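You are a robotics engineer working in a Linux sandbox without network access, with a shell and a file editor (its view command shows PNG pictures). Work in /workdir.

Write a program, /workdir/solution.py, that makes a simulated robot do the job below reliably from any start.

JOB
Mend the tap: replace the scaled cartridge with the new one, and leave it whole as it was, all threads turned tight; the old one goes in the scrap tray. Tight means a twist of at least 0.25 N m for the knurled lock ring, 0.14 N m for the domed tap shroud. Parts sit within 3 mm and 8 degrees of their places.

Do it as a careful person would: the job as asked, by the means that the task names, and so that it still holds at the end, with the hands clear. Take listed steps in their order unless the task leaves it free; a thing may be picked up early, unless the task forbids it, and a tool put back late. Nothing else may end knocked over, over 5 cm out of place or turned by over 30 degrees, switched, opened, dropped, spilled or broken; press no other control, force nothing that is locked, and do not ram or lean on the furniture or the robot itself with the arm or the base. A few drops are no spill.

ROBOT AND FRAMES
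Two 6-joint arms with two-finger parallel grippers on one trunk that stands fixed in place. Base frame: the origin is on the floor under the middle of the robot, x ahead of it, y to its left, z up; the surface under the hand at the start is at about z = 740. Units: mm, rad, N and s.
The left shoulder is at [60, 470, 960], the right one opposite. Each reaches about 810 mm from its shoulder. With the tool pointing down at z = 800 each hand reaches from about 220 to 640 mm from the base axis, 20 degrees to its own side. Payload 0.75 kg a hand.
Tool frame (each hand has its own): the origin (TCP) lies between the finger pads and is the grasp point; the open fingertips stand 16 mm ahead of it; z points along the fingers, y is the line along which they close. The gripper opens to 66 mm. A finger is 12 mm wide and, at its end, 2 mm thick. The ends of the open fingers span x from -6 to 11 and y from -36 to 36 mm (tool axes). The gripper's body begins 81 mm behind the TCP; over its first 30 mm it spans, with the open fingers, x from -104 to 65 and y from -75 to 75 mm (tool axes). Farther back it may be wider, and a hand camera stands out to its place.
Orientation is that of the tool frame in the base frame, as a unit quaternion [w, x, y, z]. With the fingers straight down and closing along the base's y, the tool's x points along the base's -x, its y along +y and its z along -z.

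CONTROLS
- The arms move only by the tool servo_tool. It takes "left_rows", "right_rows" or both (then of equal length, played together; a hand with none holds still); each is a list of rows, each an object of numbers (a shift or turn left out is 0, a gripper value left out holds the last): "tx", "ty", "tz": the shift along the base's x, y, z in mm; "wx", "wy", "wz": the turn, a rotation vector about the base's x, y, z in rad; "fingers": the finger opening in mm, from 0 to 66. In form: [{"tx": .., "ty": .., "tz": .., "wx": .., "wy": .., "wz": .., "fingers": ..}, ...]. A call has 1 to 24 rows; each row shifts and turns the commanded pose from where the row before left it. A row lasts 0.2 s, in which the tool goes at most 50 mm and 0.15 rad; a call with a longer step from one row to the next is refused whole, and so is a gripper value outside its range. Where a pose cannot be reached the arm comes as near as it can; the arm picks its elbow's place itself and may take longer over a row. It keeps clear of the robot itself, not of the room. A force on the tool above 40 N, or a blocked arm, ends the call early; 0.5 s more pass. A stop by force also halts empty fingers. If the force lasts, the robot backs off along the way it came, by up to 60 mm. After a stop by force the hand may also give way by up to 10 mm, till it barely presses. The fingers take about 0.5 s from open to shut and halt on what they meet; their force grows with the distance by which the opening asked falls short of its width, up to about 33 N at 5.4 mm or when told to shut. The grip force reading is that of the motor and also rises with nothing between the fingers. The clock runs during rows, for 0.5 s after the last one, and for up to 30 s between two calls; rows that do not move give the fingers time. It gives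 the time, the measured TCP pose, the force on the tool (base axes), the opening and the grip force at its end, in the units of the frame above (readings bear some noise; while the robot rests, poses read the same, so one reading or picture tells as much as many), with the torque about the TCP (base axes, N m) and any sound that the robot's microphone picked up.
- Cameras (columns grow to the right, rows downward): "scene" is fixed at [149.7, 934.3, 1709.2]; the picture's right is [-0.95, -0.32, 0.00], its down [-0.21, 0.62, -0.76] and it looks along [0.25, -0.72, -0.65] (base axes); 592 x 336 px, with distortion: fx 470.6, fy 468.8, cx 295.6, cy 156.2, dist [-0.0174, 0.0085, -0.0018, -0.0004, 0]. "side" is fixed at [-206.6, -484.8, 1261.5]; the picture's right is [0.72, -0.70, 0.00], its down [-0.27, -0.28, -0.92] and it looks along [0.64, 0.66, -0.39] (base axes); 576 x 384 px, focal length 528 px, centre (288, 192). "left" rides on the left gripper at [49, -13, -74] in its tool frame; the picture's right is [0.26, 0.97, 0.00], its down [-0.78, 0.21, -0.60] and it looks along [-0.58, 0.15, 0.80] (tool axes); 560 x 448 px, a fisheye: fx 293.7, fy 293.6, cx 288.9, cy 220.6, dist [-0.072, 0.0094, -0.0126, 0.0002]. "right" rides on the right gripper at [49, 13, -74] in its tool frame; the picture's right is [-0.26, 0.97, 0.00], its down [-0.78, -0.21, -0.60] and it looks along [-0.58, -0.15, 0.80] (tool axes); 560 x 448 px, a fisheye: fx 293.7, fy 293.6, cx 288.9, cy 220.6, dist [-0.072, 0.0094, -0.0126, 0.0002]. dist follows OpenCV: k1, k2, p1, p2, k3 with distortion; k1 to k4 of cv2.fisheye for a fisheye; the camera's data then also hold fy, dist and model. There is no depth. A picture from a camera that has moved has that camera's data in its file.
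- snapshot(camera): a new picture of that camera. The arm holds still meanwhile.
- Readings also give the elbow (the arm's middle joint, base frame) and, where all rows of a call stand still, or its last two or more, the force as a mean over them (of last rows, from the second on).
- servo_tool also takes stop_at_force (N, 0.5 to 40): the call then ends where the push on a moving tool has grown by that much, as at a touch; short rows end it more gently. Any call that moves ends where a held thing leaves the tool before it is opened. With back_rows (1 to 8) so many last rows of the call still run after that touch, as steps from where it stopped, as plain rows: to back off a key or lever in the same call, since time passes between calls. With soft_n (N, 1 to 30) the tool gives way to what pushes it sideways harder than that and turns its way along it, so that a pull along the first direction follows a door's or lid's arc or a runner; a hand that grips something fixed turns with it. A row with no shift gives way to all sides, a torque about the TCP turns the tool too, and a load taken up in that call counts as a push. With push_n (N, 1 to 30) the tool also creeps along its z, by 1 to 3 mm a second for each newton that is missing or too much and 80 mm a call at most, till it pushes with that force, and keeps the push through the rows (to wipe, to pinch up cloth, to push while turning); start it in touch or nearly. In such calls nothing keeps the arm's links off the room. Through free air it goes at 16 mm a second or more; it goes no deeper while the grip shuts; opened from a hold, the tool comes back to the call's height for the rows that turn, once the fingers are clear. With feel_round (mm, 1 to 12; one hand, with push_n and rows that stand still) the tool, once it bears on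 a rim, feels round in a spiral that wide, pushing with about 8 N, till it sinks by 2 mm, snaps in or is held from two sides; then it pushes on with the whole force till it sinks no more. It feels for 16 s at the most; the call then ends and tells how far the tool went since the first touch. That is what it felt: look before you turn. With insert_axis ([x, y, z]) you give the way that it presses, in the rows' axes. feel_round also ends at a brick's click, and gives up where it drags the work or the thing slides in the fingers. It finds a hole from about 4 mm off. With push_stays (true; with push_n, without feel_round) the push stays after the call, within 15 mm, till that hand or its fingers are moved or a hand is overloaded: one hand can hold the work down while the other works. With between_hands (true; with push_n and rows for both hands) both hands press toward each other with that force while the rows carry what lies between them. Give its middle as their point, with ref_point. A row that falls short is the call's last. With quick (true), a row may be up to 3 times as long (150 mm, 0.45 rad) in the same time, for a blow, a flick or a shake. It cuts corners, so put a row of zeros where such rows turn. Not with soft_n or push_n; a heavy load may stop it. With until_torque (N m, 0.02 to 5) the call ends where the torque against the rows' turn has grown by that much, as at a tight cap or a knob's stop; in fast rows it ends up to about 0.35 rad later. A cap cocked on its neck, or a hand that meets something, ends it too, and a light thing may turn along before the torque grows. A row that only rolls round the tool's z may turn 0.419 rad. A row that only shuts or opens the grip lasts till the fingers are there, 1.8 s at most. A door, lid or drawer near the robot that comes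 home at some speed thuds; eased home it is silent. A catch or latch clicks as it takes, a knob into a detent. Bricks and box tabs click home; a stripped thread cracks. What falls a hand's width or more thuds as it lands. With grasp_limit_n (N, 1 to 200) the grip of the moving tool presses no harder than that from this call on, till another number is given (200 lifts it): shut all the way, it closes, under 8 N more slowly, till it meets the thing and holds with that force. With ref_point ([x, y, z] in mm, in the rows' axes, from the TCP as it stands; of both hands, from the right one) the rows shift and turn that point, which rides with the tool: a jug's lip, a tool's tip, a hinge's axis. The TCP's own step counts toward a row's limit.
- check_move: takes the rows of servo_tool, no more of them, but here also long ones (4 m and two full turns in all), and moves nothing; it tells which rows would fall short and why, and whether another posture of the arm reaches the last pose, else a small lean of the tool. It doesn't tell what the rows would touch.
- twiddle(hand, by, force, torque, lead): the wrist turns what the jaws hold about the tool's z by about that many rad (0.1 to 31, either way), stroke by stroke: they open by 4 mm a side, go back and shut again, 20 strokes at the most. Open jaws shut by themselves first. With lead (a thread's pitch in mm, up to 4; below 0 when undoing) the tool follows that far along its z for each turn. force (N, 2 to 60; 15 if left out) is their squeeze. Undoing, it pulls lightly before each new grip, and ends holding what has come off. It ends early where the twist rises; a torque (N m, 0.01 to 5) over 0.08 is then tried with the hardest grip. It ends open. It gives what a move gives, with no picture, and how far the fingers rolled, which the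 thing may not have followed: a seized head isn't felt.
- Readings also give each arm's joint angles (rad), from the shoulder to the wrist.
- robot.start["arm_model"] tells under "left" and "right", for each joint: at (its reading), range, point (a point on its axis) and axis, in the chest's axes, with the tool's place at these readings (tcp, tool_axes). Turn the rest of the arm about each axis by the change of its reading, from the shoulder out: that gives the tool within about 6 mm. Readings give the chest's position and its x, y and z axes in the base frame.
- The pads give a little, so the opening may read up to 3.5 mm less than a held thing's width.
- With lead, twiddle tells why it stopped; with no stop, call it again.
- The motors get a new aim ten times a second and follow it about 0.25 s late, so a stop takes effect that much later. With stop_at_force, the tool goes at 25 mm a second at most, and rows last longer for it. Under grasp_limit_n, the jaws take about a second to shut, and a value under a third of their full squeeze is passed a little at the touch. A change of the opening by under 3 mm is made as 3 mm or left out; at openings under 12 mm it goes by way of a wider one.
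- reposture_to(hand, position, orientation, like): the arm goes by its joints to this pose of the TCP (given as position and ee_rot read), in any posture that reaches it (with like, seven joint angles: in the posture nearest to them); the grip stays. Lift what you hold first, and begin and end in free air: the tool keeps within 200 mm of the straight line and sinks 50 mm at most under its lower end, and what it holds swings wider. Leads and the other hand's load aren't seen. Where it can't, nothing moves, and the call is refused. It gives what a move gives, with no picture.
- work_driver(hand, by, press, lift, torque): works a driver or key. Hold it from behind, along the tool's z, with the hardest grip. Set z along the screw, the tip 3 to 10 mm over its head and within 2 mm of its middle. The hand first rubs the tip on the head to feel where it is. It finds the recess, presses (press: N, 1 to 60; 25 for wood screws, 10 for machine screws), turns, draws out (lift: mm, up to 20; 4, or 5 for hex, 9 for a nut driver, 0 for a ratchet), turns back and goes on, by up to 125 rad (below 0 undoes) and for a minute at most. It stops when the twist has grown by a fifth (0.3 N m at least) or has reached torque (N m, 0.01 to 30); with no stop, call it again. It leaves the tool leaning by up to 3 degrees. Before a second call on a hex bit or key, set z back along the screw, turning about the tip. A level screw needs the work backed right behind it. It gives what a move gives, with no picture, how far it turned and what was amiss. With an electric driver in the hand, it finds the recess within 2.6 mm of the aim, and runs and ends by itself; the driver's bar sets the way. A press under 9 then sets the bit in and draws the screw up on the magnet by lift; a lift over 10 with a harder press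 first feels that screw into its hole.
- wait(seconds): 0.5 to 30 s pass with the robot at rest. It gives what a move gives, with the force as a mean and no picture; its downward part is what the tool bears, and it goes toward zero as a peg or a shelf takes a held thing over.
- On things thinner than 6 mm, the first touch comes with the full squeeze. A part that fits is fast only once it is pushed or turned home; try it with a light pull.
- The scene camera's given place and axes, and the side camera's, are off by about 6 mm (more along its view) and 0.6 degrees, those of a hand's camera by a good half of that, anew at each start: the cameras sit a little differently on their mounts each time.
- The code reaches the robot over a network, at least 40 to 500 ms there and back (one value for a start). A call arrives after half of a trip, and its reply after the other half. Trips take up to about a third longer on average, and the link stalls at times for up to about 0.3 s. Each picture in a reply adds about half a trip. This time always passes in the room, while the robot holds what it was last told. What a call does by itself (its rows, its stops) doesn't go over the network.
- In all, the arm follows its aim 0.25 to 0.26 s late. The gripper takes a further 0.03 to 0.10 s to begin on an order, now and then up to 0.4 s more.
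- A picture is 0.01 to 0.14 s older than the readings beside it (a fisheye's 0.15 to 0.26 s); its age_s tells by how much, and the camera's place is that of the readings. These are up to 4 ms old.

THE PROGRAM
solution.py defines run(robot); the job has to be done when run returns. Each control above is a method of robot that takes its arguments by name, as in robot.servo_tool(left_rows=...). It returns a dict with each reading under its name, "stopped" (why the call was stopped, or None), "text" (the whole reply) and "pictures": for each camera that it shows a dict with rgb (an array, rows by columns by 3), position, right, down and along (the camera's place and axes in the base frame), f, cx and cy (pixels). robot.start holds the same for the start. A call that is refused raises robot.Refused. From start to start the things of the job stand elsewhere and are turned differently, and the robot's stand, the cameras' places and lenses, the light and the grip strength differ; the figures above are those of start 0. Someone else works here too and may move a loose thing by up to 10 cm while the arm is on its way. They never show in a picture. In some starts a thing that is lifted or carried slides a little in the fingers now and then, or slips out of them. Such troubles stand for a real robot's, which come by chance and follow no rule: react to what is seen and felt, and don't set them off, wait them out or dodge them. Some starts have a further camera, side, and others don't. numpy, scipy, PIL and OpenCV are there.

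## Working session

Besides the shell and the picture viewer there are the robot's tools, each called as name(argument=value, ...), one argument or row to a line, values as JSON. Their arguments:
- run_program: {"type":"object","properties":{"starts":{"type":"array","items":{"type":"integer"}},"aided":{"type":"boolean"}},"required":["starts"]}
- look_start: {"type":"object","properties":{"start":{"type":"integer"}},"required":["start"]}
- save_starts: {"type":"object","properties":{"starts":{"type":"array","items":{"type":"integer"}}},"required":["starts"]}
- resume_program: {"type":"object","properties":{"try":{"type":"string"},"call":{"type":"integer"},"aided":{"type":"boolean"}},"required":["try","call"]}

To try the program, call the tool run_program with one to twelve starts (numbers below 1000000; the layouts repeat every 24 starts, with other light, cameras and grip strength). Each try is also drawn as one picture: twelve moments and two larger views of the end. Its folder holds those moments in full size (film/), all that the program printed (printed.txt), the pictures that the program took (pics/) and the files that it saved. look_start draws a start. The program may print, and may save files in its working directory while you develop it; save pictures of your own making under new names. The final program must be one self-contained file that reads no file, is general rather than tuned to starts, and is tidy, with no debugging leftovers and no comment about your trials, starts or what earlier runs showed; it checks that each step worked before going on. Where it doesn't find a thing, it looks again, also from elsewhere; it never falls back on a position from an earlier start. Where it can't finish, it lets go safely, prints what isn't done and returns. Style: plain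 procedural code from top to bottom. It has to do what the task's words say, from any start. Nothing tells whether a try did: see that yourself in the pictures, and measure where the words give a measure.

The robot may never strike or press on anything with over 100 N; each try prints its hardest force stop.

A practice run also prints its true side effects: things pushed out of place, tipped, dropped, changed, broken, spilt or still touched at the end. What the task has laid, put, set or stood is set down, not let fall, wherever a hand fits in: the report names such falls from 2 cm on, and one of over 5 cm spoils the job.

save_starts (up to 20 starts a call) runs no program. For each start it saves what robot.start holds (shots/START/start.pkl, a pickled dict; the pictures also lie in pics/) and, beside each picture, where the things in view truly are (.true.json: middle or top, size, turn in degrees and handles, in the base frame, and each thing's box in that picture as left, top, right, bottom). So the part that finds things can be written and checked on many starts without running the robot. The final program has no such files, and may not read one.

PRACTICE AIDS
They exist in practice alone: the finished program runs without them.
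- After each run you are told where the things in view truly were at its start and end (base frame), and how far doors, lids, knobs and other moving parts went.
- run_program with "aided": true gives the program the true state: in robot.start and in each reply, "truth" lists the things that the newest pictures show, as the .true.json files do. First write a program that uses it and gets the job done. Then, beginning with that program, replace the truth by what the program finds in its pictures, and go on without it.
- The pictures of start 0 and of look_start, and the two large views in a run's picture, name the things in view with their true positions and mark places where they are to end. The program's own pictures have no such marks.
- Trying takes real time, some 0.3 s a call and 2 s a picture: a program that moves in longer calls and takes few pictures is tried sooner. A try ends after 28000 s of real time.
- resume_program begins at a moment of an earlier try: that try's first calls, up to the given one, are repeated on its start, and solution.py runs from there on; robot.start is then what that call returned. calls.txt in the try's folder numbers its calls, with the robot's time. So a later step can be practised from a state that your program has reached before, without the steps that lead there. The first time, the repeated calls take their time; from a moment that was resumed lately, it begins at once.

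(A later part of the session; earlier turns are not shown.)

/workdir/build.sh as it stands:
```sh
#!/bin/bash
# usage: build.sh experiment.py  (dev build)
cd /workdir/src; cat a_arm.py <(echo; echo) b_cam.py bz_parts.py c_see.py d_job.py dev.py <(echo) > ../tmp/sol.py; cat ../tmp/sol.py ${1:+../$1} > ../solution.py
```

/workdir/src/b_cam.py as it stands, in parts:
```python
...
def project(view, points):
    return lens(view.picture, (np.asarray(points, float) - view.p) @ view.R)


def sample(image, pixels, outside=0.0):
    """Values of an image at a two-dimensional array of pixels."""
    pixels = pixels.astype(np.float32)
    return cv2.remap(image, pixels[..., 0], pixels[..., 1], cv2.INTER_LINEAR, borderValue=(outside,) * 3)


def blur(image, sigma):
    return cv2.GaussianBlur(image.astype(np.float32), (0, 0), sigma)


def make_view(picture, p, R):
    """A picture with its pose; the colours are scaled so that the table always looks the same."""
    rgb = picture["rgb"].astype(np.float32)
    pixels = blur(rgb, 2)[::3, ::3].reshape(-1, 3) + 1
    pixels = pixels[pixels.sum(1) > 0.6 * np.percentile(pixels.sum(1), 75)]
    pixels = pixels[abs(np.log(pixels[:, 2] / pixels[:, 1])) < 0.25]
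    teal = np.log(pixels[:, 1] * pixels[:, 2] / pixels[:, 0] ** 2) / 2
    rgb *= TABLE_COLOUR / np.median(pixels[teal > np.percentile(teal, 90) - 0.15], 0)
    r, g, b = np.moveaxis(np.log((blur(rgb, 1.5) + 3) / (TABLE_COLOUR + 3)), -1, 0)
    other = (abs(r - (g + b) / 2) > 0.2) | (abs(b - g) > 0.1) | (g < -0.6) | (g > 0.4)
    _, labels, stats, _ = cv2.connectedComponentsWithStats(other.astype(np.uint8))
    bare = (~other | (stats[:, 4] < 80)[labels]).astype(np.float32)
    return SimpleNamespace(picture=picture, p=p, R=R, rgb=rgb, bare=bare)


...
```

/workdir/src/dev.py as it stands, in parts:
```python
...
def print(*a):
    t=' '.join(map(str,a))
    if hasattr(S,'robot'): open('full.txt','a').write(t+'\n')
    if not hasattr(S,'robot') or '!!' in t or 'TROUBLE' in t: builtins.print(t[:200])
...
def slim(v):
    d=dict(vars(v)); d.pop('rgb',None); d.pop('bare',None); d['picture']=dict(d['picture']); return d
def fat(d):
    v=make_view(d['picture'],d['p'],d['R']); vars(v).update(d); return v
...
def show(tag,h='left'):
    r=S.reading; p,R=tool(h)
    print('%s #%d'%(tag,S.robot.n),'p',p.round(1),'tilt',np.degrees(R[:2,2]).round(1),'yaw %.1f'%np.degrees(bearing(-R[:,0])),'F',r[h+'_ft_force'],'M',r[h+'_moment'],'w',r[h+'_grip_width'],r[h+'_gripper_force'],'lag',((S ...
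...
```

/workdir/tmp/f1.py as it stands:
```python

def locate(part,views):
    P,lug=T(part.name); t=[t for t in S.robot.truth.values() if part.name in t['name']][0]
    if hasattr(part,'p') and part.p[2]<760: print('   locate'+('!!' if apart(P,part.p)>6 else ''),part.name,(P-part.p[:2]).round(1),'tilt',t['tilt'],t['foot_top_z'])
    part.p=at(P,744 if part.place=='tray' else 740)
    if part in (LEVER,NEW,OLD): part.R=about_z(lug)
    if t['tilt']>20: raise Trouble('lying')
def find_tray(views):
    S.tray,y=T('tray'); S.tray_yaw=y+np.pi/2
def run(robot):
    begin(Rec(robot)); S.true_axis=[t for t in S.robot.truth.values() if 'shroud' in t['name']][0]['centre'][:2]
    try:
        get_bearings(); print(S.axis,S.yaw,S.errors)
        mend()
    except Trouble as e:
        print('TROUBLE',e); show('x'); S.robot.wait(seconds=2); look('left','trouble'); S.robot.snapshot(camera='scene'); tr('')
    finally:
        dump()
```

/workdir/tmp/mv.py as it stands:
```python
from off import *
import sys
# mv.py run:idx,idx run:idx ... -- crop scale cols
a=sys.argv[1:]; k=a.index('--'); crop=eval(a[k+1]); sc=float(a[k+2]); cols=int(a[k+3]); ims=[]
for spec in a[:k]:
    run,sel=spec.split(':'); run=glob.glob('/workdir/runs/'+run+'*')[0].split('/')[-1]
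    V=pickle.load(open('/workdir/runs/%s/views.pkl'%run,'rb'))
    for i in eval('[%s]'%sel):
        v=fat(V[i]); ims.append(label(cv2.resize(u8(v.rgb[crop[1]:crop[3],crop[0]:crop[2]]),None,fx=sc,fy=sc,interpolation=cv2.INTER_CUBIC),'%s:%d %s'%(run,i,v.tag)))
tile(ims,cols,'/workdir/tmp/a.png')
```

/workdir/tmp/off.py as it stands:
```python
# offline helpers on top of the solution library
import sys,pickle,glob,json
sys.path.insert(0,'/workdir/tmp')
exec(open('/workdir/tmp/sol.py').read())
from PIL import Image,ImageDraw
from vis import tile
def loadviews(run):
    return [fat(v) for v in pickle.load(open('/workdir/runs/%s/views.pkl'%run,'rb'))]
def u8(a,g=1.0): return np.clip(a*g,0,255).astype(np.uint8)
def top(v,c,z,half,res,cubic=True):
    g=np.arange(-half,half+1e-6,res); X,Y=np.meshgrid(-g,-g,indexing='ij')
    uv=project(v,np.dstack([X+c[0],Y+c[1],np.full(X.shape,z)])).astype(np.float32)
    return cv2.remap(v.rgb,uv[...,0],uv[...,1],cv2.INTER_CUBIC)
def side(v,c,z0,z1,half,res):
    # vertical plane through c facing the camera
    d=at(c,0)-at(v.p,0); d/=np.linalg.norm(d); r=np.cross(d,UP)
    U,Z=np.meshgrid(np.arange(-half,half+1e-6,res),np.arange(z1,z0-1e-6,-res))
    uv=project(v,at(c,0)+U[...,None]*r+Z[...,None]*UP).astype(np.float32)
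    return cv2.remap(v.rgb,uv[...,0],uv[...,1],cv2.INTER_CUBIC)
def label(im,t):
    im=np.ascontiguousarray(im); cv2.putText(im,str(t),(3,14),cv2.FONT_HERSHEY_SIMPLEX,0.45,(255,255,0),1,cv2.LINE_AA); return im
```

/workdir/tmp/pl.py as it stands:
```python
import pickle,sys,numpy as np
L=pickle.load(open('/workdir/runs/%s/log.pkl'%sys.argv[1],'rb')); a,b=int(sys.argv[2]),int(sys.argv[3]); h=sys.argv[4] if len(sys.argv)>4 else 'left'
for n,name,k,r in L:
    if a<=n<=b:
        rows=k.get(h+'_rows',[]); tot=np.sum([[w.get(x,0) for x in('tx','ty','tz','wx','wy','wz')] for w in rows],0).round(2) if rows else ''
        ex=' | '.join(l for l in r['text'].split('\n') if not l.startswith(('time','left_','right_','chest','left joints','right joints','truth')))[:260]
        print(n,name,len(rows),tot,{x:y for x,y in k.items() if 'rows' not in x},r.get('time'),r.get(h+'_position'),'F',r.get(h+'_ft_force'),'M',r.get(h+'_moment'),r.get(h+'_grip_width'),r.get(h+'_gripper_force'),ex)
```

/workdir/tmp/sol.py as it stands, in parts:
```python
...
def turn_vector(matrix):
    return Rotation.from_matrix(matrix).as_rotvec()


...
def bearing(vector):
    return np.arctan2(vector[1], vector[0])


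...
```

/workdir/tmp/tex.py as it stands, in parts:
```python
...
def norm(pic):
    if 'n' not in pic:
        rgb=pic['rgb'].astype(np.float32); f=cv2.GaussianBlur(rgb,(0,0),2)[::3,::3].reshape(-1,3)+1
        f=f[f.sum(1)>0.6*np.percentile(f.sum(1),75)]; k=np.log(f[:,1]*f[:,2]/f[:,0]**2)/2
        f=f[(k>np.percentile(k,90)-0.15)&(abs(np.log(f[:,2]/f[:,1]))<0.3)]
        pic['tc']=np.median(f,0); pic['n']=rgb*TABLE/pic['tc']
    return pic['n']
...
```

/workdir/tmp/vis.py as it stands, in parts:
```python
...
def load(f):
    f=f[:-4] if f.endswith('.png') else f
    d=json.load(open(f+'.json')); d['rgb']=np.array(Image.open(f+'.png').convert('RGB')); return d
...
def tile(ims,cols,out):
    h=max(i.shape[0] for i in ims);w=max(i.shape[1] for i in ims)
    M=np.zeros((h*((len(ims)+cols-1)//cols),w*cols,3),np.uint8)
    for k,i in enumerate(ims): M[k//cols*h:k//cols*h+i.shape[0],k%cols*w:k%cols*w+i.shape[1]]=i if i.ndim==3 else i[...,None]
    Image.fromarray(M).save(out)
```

```bash
cd /workdir/tmp; python3 pl.py 023_start2 226 233 | cut -c1-260; python3 pl.py 023_start1 219 223 | cut -c1-330;  python3 pl.py 023_start23 305 311 | cut -c1-260; for s in 1 22; do tail -9 ../runs/023_start$s/full.txt; done; python3 mv.py 023_start1:-1,-2 023_start22:-1 023_start2:-1,-2 023_start3:-1 -- "(0,0,560,448)" 1 3
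```

```text
226 snapshot 0  {'camera': 'left'} None None F None M None None None taken
227 servo_tool 7 [-5.030e+00 -1.550e+00 -6.527e+01  2.000e-02 -1.000e-02 -1.000e-02] {} 361.8 [470.8, 137.3, 877.6] F [0.9, 0.3, 2.9] M [0.01, 0.14, 0.01] 58.8 0.1 
228 servo_tool 2 [ 3.57 -0.54  3.22 -0.01 -0.02 -0.  ] {} 362.7 [472.4, 136.2, 877.0] F [1.6, -1.3, 2.3] M [0.04, 0.05, -0.04] 58.8 0.1 
229 servo_tool 2 [ 3.59 -1.26  6.27 -0.01 -0.02 -0.01] {} 363.7 [474.9, 136.3, 879.7] F [-7.8, 7.5, -0.7] M [-0.09, -0.03, 0.06] 58.8 0.1 
230 servo_tool 2 [-3.56  2.42 -3.37  0.01  0.01  0.  ] {} 364.6 [474.0, 137.0, 878.8] F [6.0, -3.5, 1.1] M [0.13, 0.07, -0.09] 58.8 0.0 
231 servo_tool 2 [0 0 0 0 0 0] {'grasp_limit_n': 15} 366.8 [472.6, 137.0, 878.6] F [8.8, -7.5, 5.2] M [0.16, 0.31, -0.04] 37.0 12.6 
232 servo_tool 6 [ 6.09e+00 -6.30e-01  2.77e+01 -2.00e-02 -2.00e-02  1.00e-02] {} 368.6 [474.4, 136.5, 892.5] F [-0.2, -0.8, -5.8] M [0.03, -0.07, 0.0] 33.6 0.1 
233 wait 0  {'seconds': 2} 371.1 [475.4, 136.1, 894.9] F [3.6, -2.3, 0.2] M [0.11, 0.07, 0.05] 23.0 12.7 
219 servo_tool 6 [-8.2e-01 -1.6e-01  1.2e+01 -0.0e+00  0.0e+00  1.0e-02] {} 385.6 [473.7, 138.4, 916.8] F [-1.2, 0.8, -4.6] M [0.01, -0.15, -0.06] 37.3 13.7 
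220 servo_tool 5 [-4.500e-01  1.040e+00  2.197e+01  0.000e+00 -0.000e+00 -1.000e-02] {} 387.3 [474.2, 138.6, 937.8] F [0.5, -1.0, -4.0] M [-0.15, -0.07, 0.08] 37.3 12.4 
221 snapshot 0  {'camera': 'left'} None None F None M None None None taken
222 servo_tool 11 [-1.2848e+02  2.7650e+02 -1.8260e+01  0.0000e+00  2.0000e-02 -1.9000e-01] {} 390.6 [389.3, 319.4, 938.3] F [1.0, -1.2, 0.9] M [0.11, 0.05, 0.04] 9.2 0.2 heard: thud | stopped in row 8 (left hand): the held thing left the tool; the commanded pose is now the measured one
223 wait 0  {'seconds': 2} 393.2 [389.3, 319.5, 938.3] F [0.9, -1.1, 1.1] M [0.09, 0.06, 0.05] 0.0 25.5 
305 servo_tool 7 [-0.4   0.36 11.98 -0.    0.    0.  ] {} 547.9 [471.1, 79.2, 915.9] F [-0.1, -0.8, -5.4] M [-0.03, -0.08, -0.07] 22.6 33.2 
306 servo_tool 8 [-1.990e+00  3.300e-01  4.102e+01  2.000e-02  2.000e-02  0.000e+00] {} 550.4 [472.0, 78.1, 973.4] F [-12.6, 12.0, -4.2] M [-0.02, -0.1, 0.02] 22.6 33.0 
307 snapshot 0  {'camera': 'left'} None None F None M None None None taken
308 servo_tool 10 [-1.1861e+02 -8.4360e+01 -6.8760e+01  8.0000e-02 -2.0000e-02 -1.0300e+00] {} 553.9 [355.7, -6.0, 907.9] F [1.6, -3.6, 3.0] M [0.01, 0.09, 0.14] 22.6 32.5 
309 servo_tool 6 [ 7.170e+00  5.360e+00 -8.958e+01 -3.000e-02  1.000e-02  1.000e-02] {} 556.0 [360.1, -0.7, 822.0] F [-0.2, -2.3, 5.1] M [0.09, 0.06, 0.06] 9.0 32.5 
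310 servo_tool 2 [0 0 0 0 0 0] {} 557.2 [360.1, -0.7, 821.9] F [0.5, -2.2, 5.3] M [0.07, 0.1, 0.04] 9.0 33.0 
311 snapshot 0  {'camera': 'left'} None None F None M None None None taken
   T domed tap shroud [371.0, 301.0, 764.0] [52.0, 52.0, 47.0] yaw 154.0 tilt 0 [740.0, 787.0]
   T tap lever [408.0, 552.0, 752.0] [40.0, 112.0, 25.0] yaw -77.0 tilt 0 [740.0, 765.0]
   T scrap tray [467.0, -95.0, 751.0] [130.0, 110.0, 22.0] yaw -177.0 tilt 0 [740.0, 762.0]
   T tap leaflet [811.0, 118.0, 873.0] [420.0, 193.0, 265.0] yaw -90.0 tilt 0 [740.0, 1005.0]
   T scaled cartridge [469.0, 135.0, 865.0] [35.0, 38.0, 78.0] yaw -90.0 tilt 0 [826.0, 904.0]
   T tap spares carton [890.0, 515.0, 785.0] [100.0, 70.0, 90.0] yaw -76.0 tilt 0 [740.0, 830.0]
   T hot limit ring [292.0, 219.0, 744.0] [33.0, 33.0, 9.0] yaw -136.0 tilt 0 [740.0, 749.0]
   T knurled lock ring [451.0, 379.0, 754.0] [46.0, 46.0, 27.0] yaw 172.0 tilt 0 [740.0, 767.0]
   T thrust washer [421.0, 263.0, 760.0] [38.0, 38.0, 6.0] yaw -119.0 tilt 90 [733.0, 786.0]
x #124 p [467.6 187.6 949.3] tilt [0.4 0.1] yaw 56.7 F [-3.5, 3.4, -1.6] M [-0.09, -0.06, -0.01] w 0.0 22.7 lag [0 0 0 0 0 0] stopped in row 7 (left hand): the held thing left the tool; the commanded pose is now the measured one
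   T new cartridge [366.0, 121.0, 779.0] [35.0, 38.0, 78.0] yaw 140.0 tilt 0 [740.0, 818.0]
   T domed tap shroud [323.0, 373.0, 763.0] [52.0, 52.0, 47.0] yaw -148.0 tilt 180 [740.0, 787.0]
   T tap lever [419.0, 559.0, 752.0] [40.0, 112.0, 25.0] yaw -76.0 tilt 0 [740.0, 765.0]
   T scrap tray [529.0, -31.0, 751.0] [130.0, 110.0, 22.0] yaw -70.0 tilt 0 [740.0, 762.0]
   T tap leaflet [832.0, -76.0, 873.0] [420.0, 193.0, 265.0] yaw -109.0 tilt 0 [740.0, 1005.0]
   T scaled cartridge [518.0, 135.0, 865.0] [35.0, 38.0, 78.0] yaw -90.0 tilt 0 [826.0, 904.0]
   T hot limit ring [520.0, 135.0, 876.0] [33.0, 33.0, 9.0] yaw -90.0 tilt 0 [872.0, 881.0]
   T knurled lock ring [520.0, 135.0, 858.0] [46.0, 46.0, 27.0] yaw -90.0 tilt 0 [844.0, 872.0]Traceback (most recent call last):
  File "/workdir/tmp/mv.py", line 9, in <module>
    v=fat(V[i]); ims.append(label(cv2.resize(u8(v.rgb[crop[1]:crop[3],crop[0]:crop[2]]),None,fx=sc,fy=sc,interpolation=cv2.INTER_CUBIC),'%s:%d %s'%(run,i,v.tag)))
          ~^^^
IndexError: list index out of range
```

View /workdir/tmp/a.png

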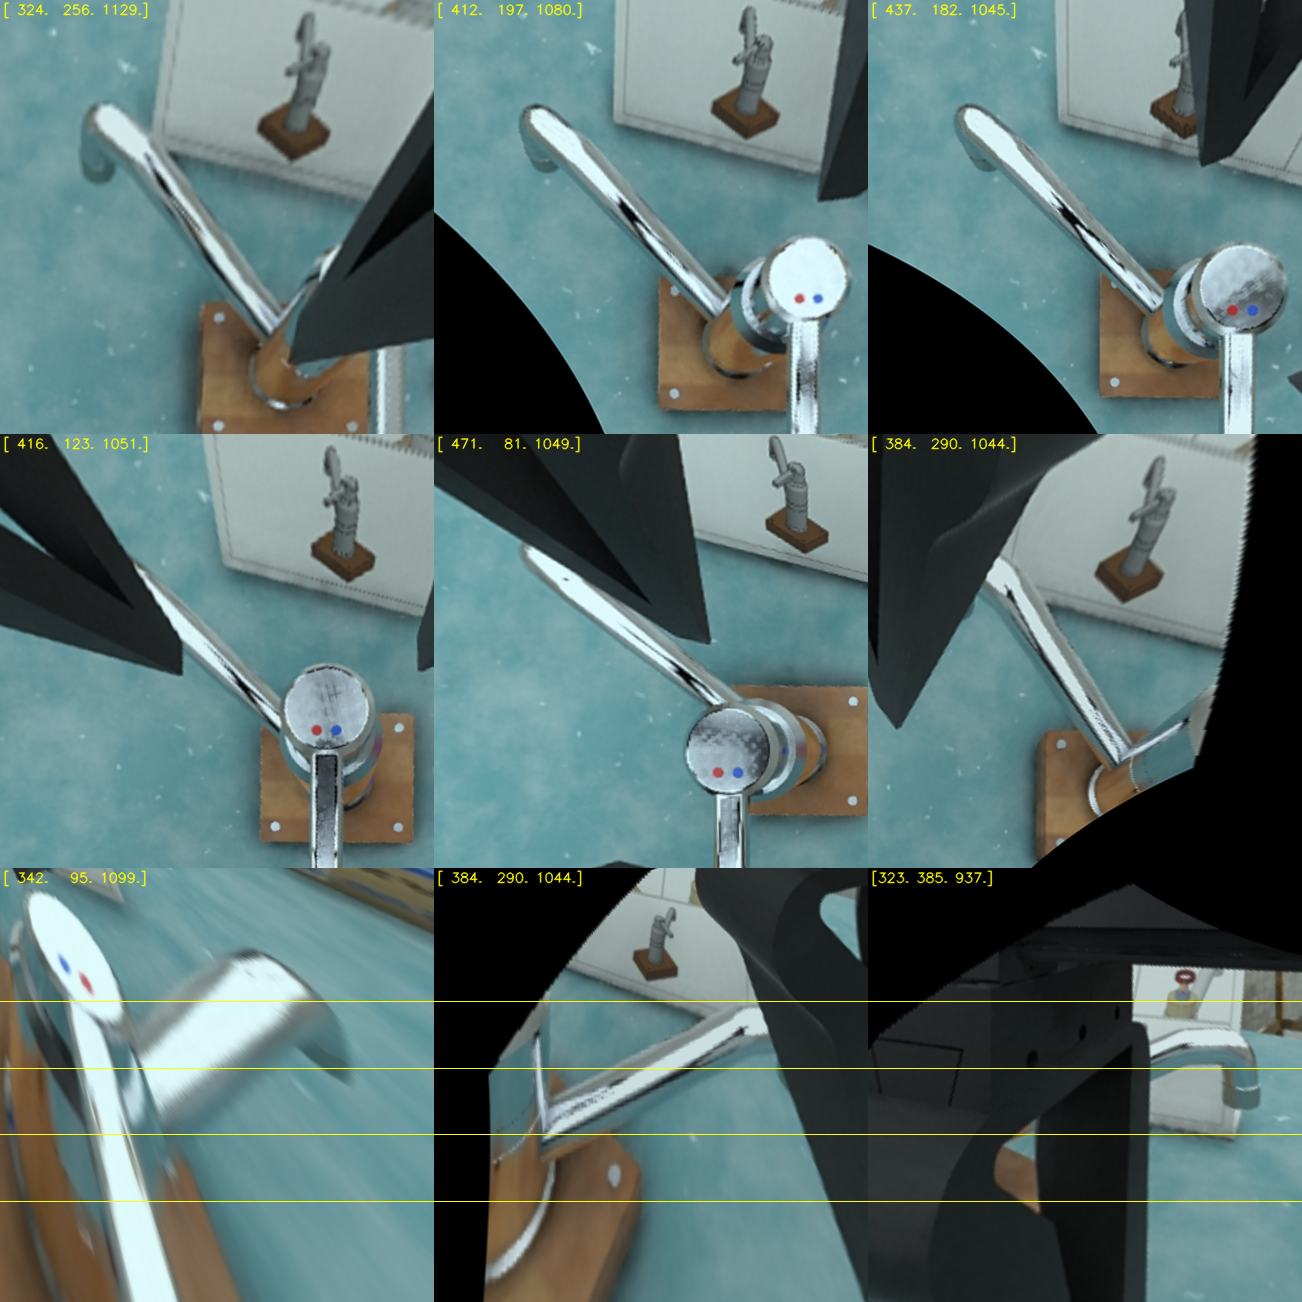

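```bash
cd /workdir/tmp; sed -i "s|run=glob.glob('/workdir/runs/'+run+'\*')\[0\].split('/')\[-1\]|run=sorted(glob.glob('/workdir/runs/'+run+'*'))[0].split('/')[-1]|" mv.py; python3 mv.py 023_start1:-1,-2 023_start22:-1 023_start2:-1,-2 023_start3:-1 -- "(0,0,560,448)" 1 3
```

```text
(no output)
```

View /workdir/tmp/a.png

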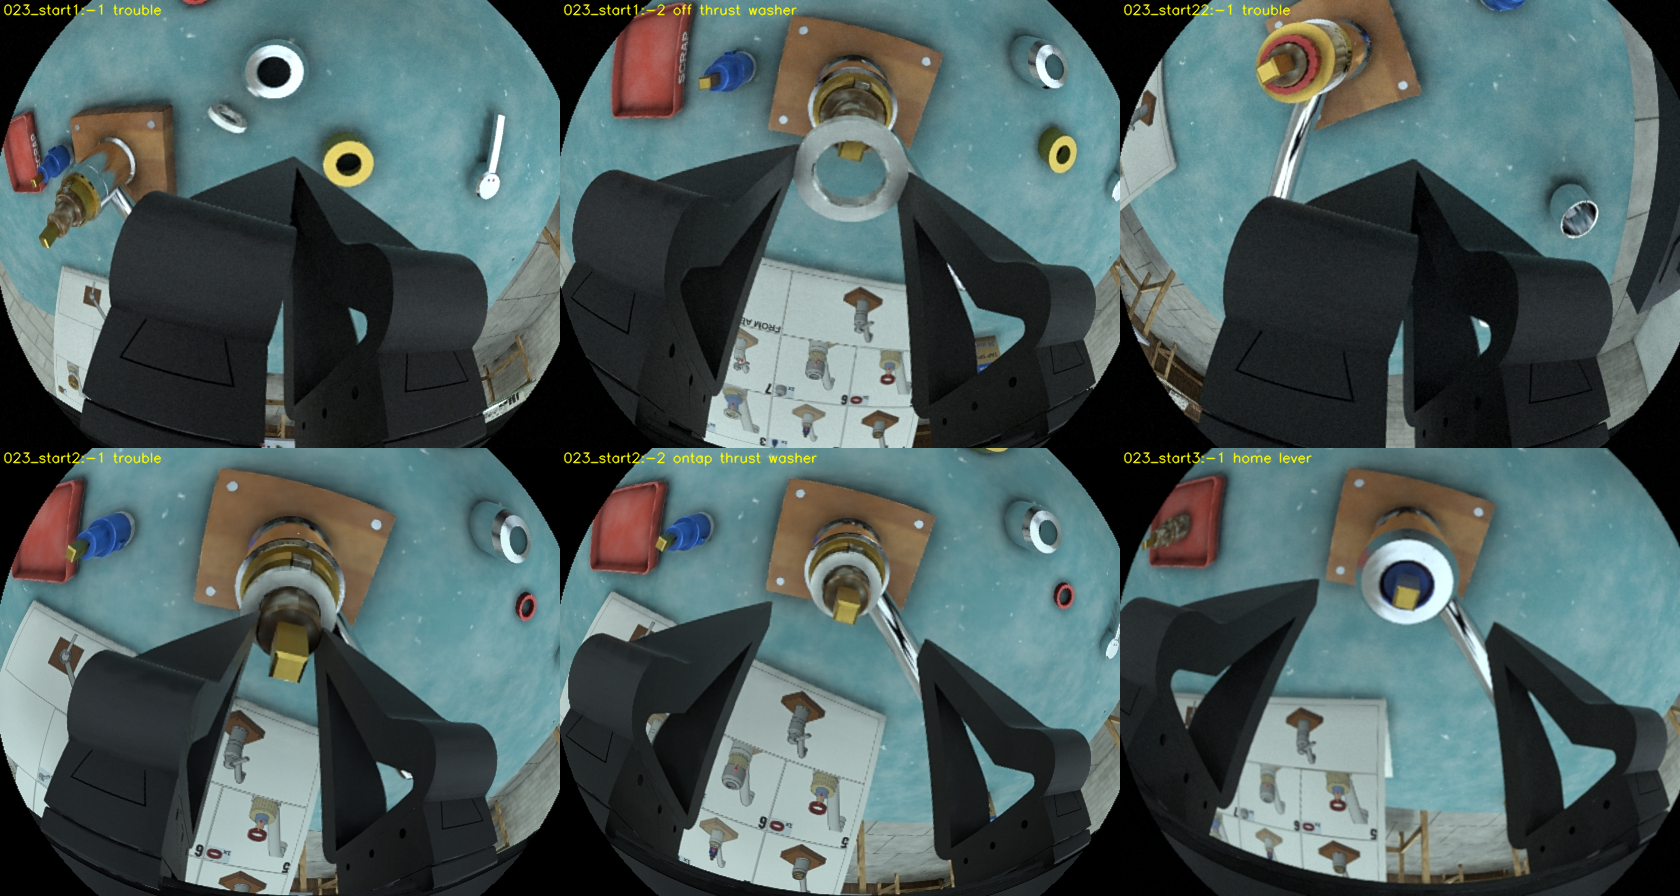

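```bash
cd /workdir
cat > src/bz_parts.py <<'E'
# ---------------------------------------------------------------- the parts
def make_part(name, colour, profile, boxes=(), **figures):
    """A part is a turned profile (radius, height) and some boxes (two corners each).

    Its frame has its origin in the middle of its underside; its x points to the lever's bar or the cartridge's lug.
    seat, entry: the height of its underside when it is home, and where it starts to fit closely on its way there.
    grip, width, squeeze: the height of the TCP above its underside, the opening there, and the force that it bears.
    """
    profile, boxes = np.array(profile, float), np.reshape(boxes, (-1, 2, 3)).astype(float)
    section = cv2.fillPoly(np.zeros((400, 400), np.uint8), [np.int32(profile * 4 + 50)], 1)
    section[:, :50] = section[:, 50:51]
    return SimpleNamespace(name=name, colour=colour, profile=profile, boxes=boxes, section=cv2.erode(section, np.ones((5, 5))),
                           radius=profile[:, 0].max(), height=max([profile[:, 1].max(), *boxes[:, 1, 2]]), **{"pitch": 0.0, **figures})


def make_cartridge(name, colour):
    return make_part(name, colour, [(0, 0), (17.5, 0), (17.5, 36), (12, 36), (12, 58), (0, 58)],
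                     [(-5, -5, 57), (5, 5, 78), (16, -4, 20), (20.5, 4, 30)], seat=826, entry=856, grip=55, width=22.7, squeeze=200)


LEVER = make_part("lever", "chrome", [(0, 0), (20, 0), (20, 22), (17, 25), (0, 25)], [(18, -6.5, 14), (92, 6.5, 22)],
                  seat=889, entry=904, grip=20, width=38.1, squeeze=200)
SHROUD = make_part("shroud", "chrome", [(23.5, 0), (26, 0), (26, 33), (22, 43), (14, 47), (14, 34), (23.5, 34)],
                   seat=840, entry=872, grip=32, width=52.0, squeeze=200, pitch=1.0)
LIMIT = make_part("hot limit ring", "red", [(12.5, 0), (16.5, 0), (16.5, 9), (12.5, 9)],
                  seat=872, entry=884, grip=17.5, width=32.2, squeeze=20)
LOCK = make_part("lock ring", "brass", [(21, 0), (23, 0), (23, 27.5), (12.5, 27.5), (12.5, 23.5), (21, 23.5)],
                 seat=844.5, entry=868, grip=24, width=46.0, squeeze=200, pitch=1.5)
WASHER = make_part("thrust washer", "white", [(12.5, 0), (19, 0), (19, 6), (12.5, 6)],
                   seat=862, entry=884, grip=17, width=37.0, squeeze=15)
OLD = make_cartridge("scaled cartridge", "brown")
NEW = make_cartridge("new cartridge", "blue")
STACK = [WASHER, LOCK, LIMIT, SHROUD, LEVER]      # what sits on the cartridge, from the bottom up
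PARTS = [OLD, NEW, *STACK]


def inside(part, points):
    """Which of these points of a part's frame lie well within its material."""
    cell = np.clip(np.stack([points[..., 2], np.hypot(points[..., 0], points[..., 1])]) * 4 + 50.5, 0, 399).astype(int)
    within = part.section[cell[0], cell[1]] > 0
    for low, high in part.boxes:
        within |= np.all((points > low + 0.4) & (points < high - 0.4), -1)
    return within


def spaced(start, end, spacing):
    count = int(np.linalg.norm(np.subtract(end, start)) / spacing) + 1
    return start + np.multiply.outer((np.arange(count) + 0.5) / count, np.subtract(end, start))


def circle(radius, height, angles):
    return np.stack(np.broadcast_arrays(radius * np.cos(angles), radius * np.sin(angles), height), -1)


def outline(part, eye, spacing=2.5):
    """What shows of a part from a point of its frame: edge points with their tangents, and surface points with their area."""
    edges, skin = [], []
    for (r0, z0), (r1, z1) in zip(part.profile, np.roll(part.profile, -1, 0)):
        if r0:
            angles = spaced(0, 2 * np.pi, spacing / r0)
            edges.append(np.c_[circle(r0, z0, angles), circle(1, 0, angles + np.pi / 2)])
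        outwards, upwards = np.array([z1 - z0, r0 - r1]) / np.hypot(z1 - z0, r1 - r0)
        grazing = (r0 + upwards / outwards * (z0 - eye[2])) / (np.hypot(*eye[:2]) + 1e-9) if outwards > 0 else 2
        for angle in bearing(eye) + np.arccos(grazing) * np.array([-1, 1]) if abs(grazing) < 1 else ():
            line = spaced(circle(r0, z0, angle), circle(r1, z1, angle), spacing)
            edges.append(np.c_[line, np.tile(circle(r1 - r0, z1 - z0, angle) / np.hypot(z1 - z0, r1 - r0), (len(line), 1))])
        rings = spaced((r0, z0), (r1, z1), 2 * spacing)
        for r, z in rings[rings[:, 0] > 0]:
            angles = spaced(0, 2 * np.pi, 2 * spacing / r)
            area = np.hypot(z1 - z0, r1 - r0) / len(rings) * 2 * np.pi * r / len(angles)
            skin.append(np.c_[circle(r, z, angles), area * circle(outwards, upwards, angles)])
    for box in part.boxes[:1] if part.colour != "blue" else part.boxes:
        for axis, along in enumerate(np.diag(box[1] - box[0])):
            for a in (0, 1):
                for b in (0, 1):
                    start = box[np.roll([0, a, b], axis), [0, 1, 2]]
                    line = spaced(start, start + along, spacing / 2 if part is not LEVER else spacing)
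                    edges.append(np.c_[line, np.tile(np.eye(3)[axis], (len(line), 1))])

    def seen(rows):
        rays = (eye - rows[:, :3]) / np.linalg.norm(eye - rows[:, :3], axis=1, keepdims=True)
        steps = np.r_[0:4:0.7, 4:60:1.5]
        return ~inside(part, rows[:, None, :3] + steps[:, None] * rays[:, None]).any(1), rays

    edges, skin = np.vstack(edges), np.vstack(skin)
    shown, rays = seen(skin)
    area = (skin[:, 3:] * rays).sum(1)
    edges, shown = edges[seen(edges)[0]], shown & (area > 0)
    return edges[:, :3], edges[:, 3:], skin[shown, :3], area[shown]


E
cat > src/c2_fit.py <<'E'
# ---------------------------------------------------------------- fitting a part to pictures
def edge_map(view, sigma):
    """For each pixel the strength of an edge and twice the angle of its normal, as a vector. The fingers are left out."""
    if ("edges", sigma) not in view.maps:
        level = blur(np.log(view.rgb + 25), sigma)
        gx, gy = (cv2.Scharr(level, -1, *order, scale=sigma / 32) for order in ((1, 0), (0, 1)))
        strength = np.sqrt((gx ** 2 + gy ** 2).sum(2)) + 1e-6
        scale = strength * (cv2.dilate(strength, np.ones((2 * int(2 * sigma) + 1,) * 2)) + 0.025)
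        view.maps["edges", sigma] = np.dstack([(gx ** 2 - gy ** 2).sum(2), 2 * (gx * gy).sum(2)]) * (unhidden(view) / scale)[..., None]
    return view.maps["edges", sigma]


def unhidden(view):
    dark = (blur(view.rgb, 1.5).max(2) < 78).astype(np.uint8)
    return 1 - cv2.dilate(cv2.morphologyEx(dark, cv2.MORPH_OPEN, np.ones((21, 21))), np.ones((7, 7))).astype(np.float32)


def colour_map(view, colour):
    return np.zeros(view.rgb.shape[:2], np.float32)


def evidence(part, views, p, R, sigma):
    """How well the views bear out each of some similar poses: the length of edge found, and its share of all that should show."""
    p, R = np.reshape(p, (-1, 3)), np.reshape(R, (-1, 3, 3))
    middle, axes = p.mean(0), R[0]
    found, length = 0.0, 1e-6
    for view in views:
        points, tangents, skin, area = outline(part, (view.p - middle) @ axes, 2.5 if sigma < 1.5 else 4)
        du, dv = (project(view, middle + (points + 0.5 * tangents) @ axes.T) - project(view, middle + (points - 0.5 * tangents) @ axes.T)).T
        weight = np.hypot(du, dv) + 1e-6
        edges = sample(edge_map(view, sigma), project(view, p[:, None] + points @ R.transpose(0, 2, 1)))
        found = found + edges[..., 0] @ ((dv * dv - du * du) / weight) - edges[..., 1] @ (2 * du * dv / weight)
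        length += weight.sum()
    return found / length


def refine(part, views, p, R, spread, frame=np.eye(3), sigmas=(2, 2, 2, 1, 1, 1, 1, 1, 1, 1), count=250):
    """The best pose near this one. The spread gives shifts and turns about the part's middle, in the axes of a frame."""
    middle, chance = np.array([0, 0, part.height / 2]), np.random.default_rng(0)
    mean, covariance = np.zeros(6), np.diag(np.square(spread))
    for sigma in sigmas:
        tries = np.vstack([mean, chance.multivariate_normal(mean, covariance, count)])
        axes = Rotation.from_rotvec(tries[:, 3:] @ frame.T).as_matrix() @ R
        places = p + R @ middle + tries[:, :3] @ frame.T - axes @ middle
        score = evidence(part, views, places, axes, sigma)
        best = tries[np.argsort(score - 0.005 * ((tries / (np.array(spread) + 1e-9)) ** 2).sum(1))[-count // 10:]]
        covariance = 0.25 * covariance + 0.75 * (best - mean).T @ (best - mean) / len(best)
        mean = best.mean(0)
    return places[0], axes[0], score[0]


E
python3 - <<'E'
s=open('/workdir/src/b_cam.py').read()
s=s.replace("return SimpleNamespace(picture=picture, p=p, R=R, rgb=rgb, bare=bare)","return SimpleNamespace(picture=picture, p=p, R=R, rgb=rgb, bare=bare, maps={})")
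open('/workdir/src/b_cam.py','w').write(s)
s=open('/workdir/src/dev.py').read()
s=s.replace("d.pop('bare',None);","d.pop('bare',None); d.pop('maps',None);")
open('/workdir/src/dev.py','w').write(s)
E
sed -i 's/c_see.py d_job/c_see.py c2_fit.py d_job/' build.sh; ./build.sh tmp/f1.py
cat >> tmp/off.py <<'E'
def raw(run): return pickle.load(open('/workdir/runs/%s/views.pkl'%run,'rb'))
def byname(n): return [p for p in PARTS if p.name in n or n in p.name][0]
def overlay(v,part,p,R,size=300,half=None,draw=True):
    c=project(v,p+R[:,2]*part.height/2); d=np.linalg.norm(v.p-p-R[:,2]*part.height/2)
    half=half or 293*1.5*max(part.radius,part.height/2)/d+6; k=size/2/half
    M=np.float32([[k,0,size/2-k*c[0]],[0,k,size/2-k*c[1]]]); im=cv2.warpAffine(u8(v.rgb),M,(size,size),flags=cv2.INTER_CUBIC)
    if draw:
        for u in project(v,p+outline(part,(v.p-p)@R)[0]@R.T): cv2.circle(im,tuple(np.int32((k*(u-c)+size/2)*16)),14,(255,0,255),-1,cv2.LINE_AA,4)
    return im
E
cat > tmp/t6.py <<'E'
from off import *
ims=[]; V=raw('023_start19')
for part in (LEVER,SHROUD,LIMIT,LOCK,WASHER,NEW):
    vs=[fat(v) for v in V if v['tag'] in('hover '+part.name,'around '+part.name)][-2:]
    p,R=vs[-1].parts[part.name][:2]; t=time.time()
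    p2,R2,s=refine(part,vs,p,R,[2,2,0.5,0.01,0.01,0.05]); print(part.name,p2-p,turn_vector(R2@R.T),s,time.time()-t)
    ims+=[overlay(v,part,p2,R2,460) for v in vs]
tile(ims,4,'a.png')
E
cd tmp; python3 t6.py
```

```text
lever [-0.4  -0.29 -0.14] [ 0.01 -0.    0.01] 0.4649597243942261 0.22841906547546387
shroud [0.97 0.45 0.75] [ 0.   -0.    0.01] 0.31437949851283714 0.23351263999938965
hot limit ring [-0.54 -0.01  0.67] [-0. -0. -0.] 0.5334067344986222 0.1616196632385254
lock ring [ 0.7  -1.33  1.49] [0.01 0.01 0.02] 0.40616919624033193 0.20730876922607422
thrust washer [-1.21  0.08  1.09] [-0.   -0.01  0.04] 0.673114286797036 0.1768050193786621
new cartridge [-0.09  0.51 -0.68] [0.   0.01 0.  ] 0.527540379744609 0.2595210075378418
```

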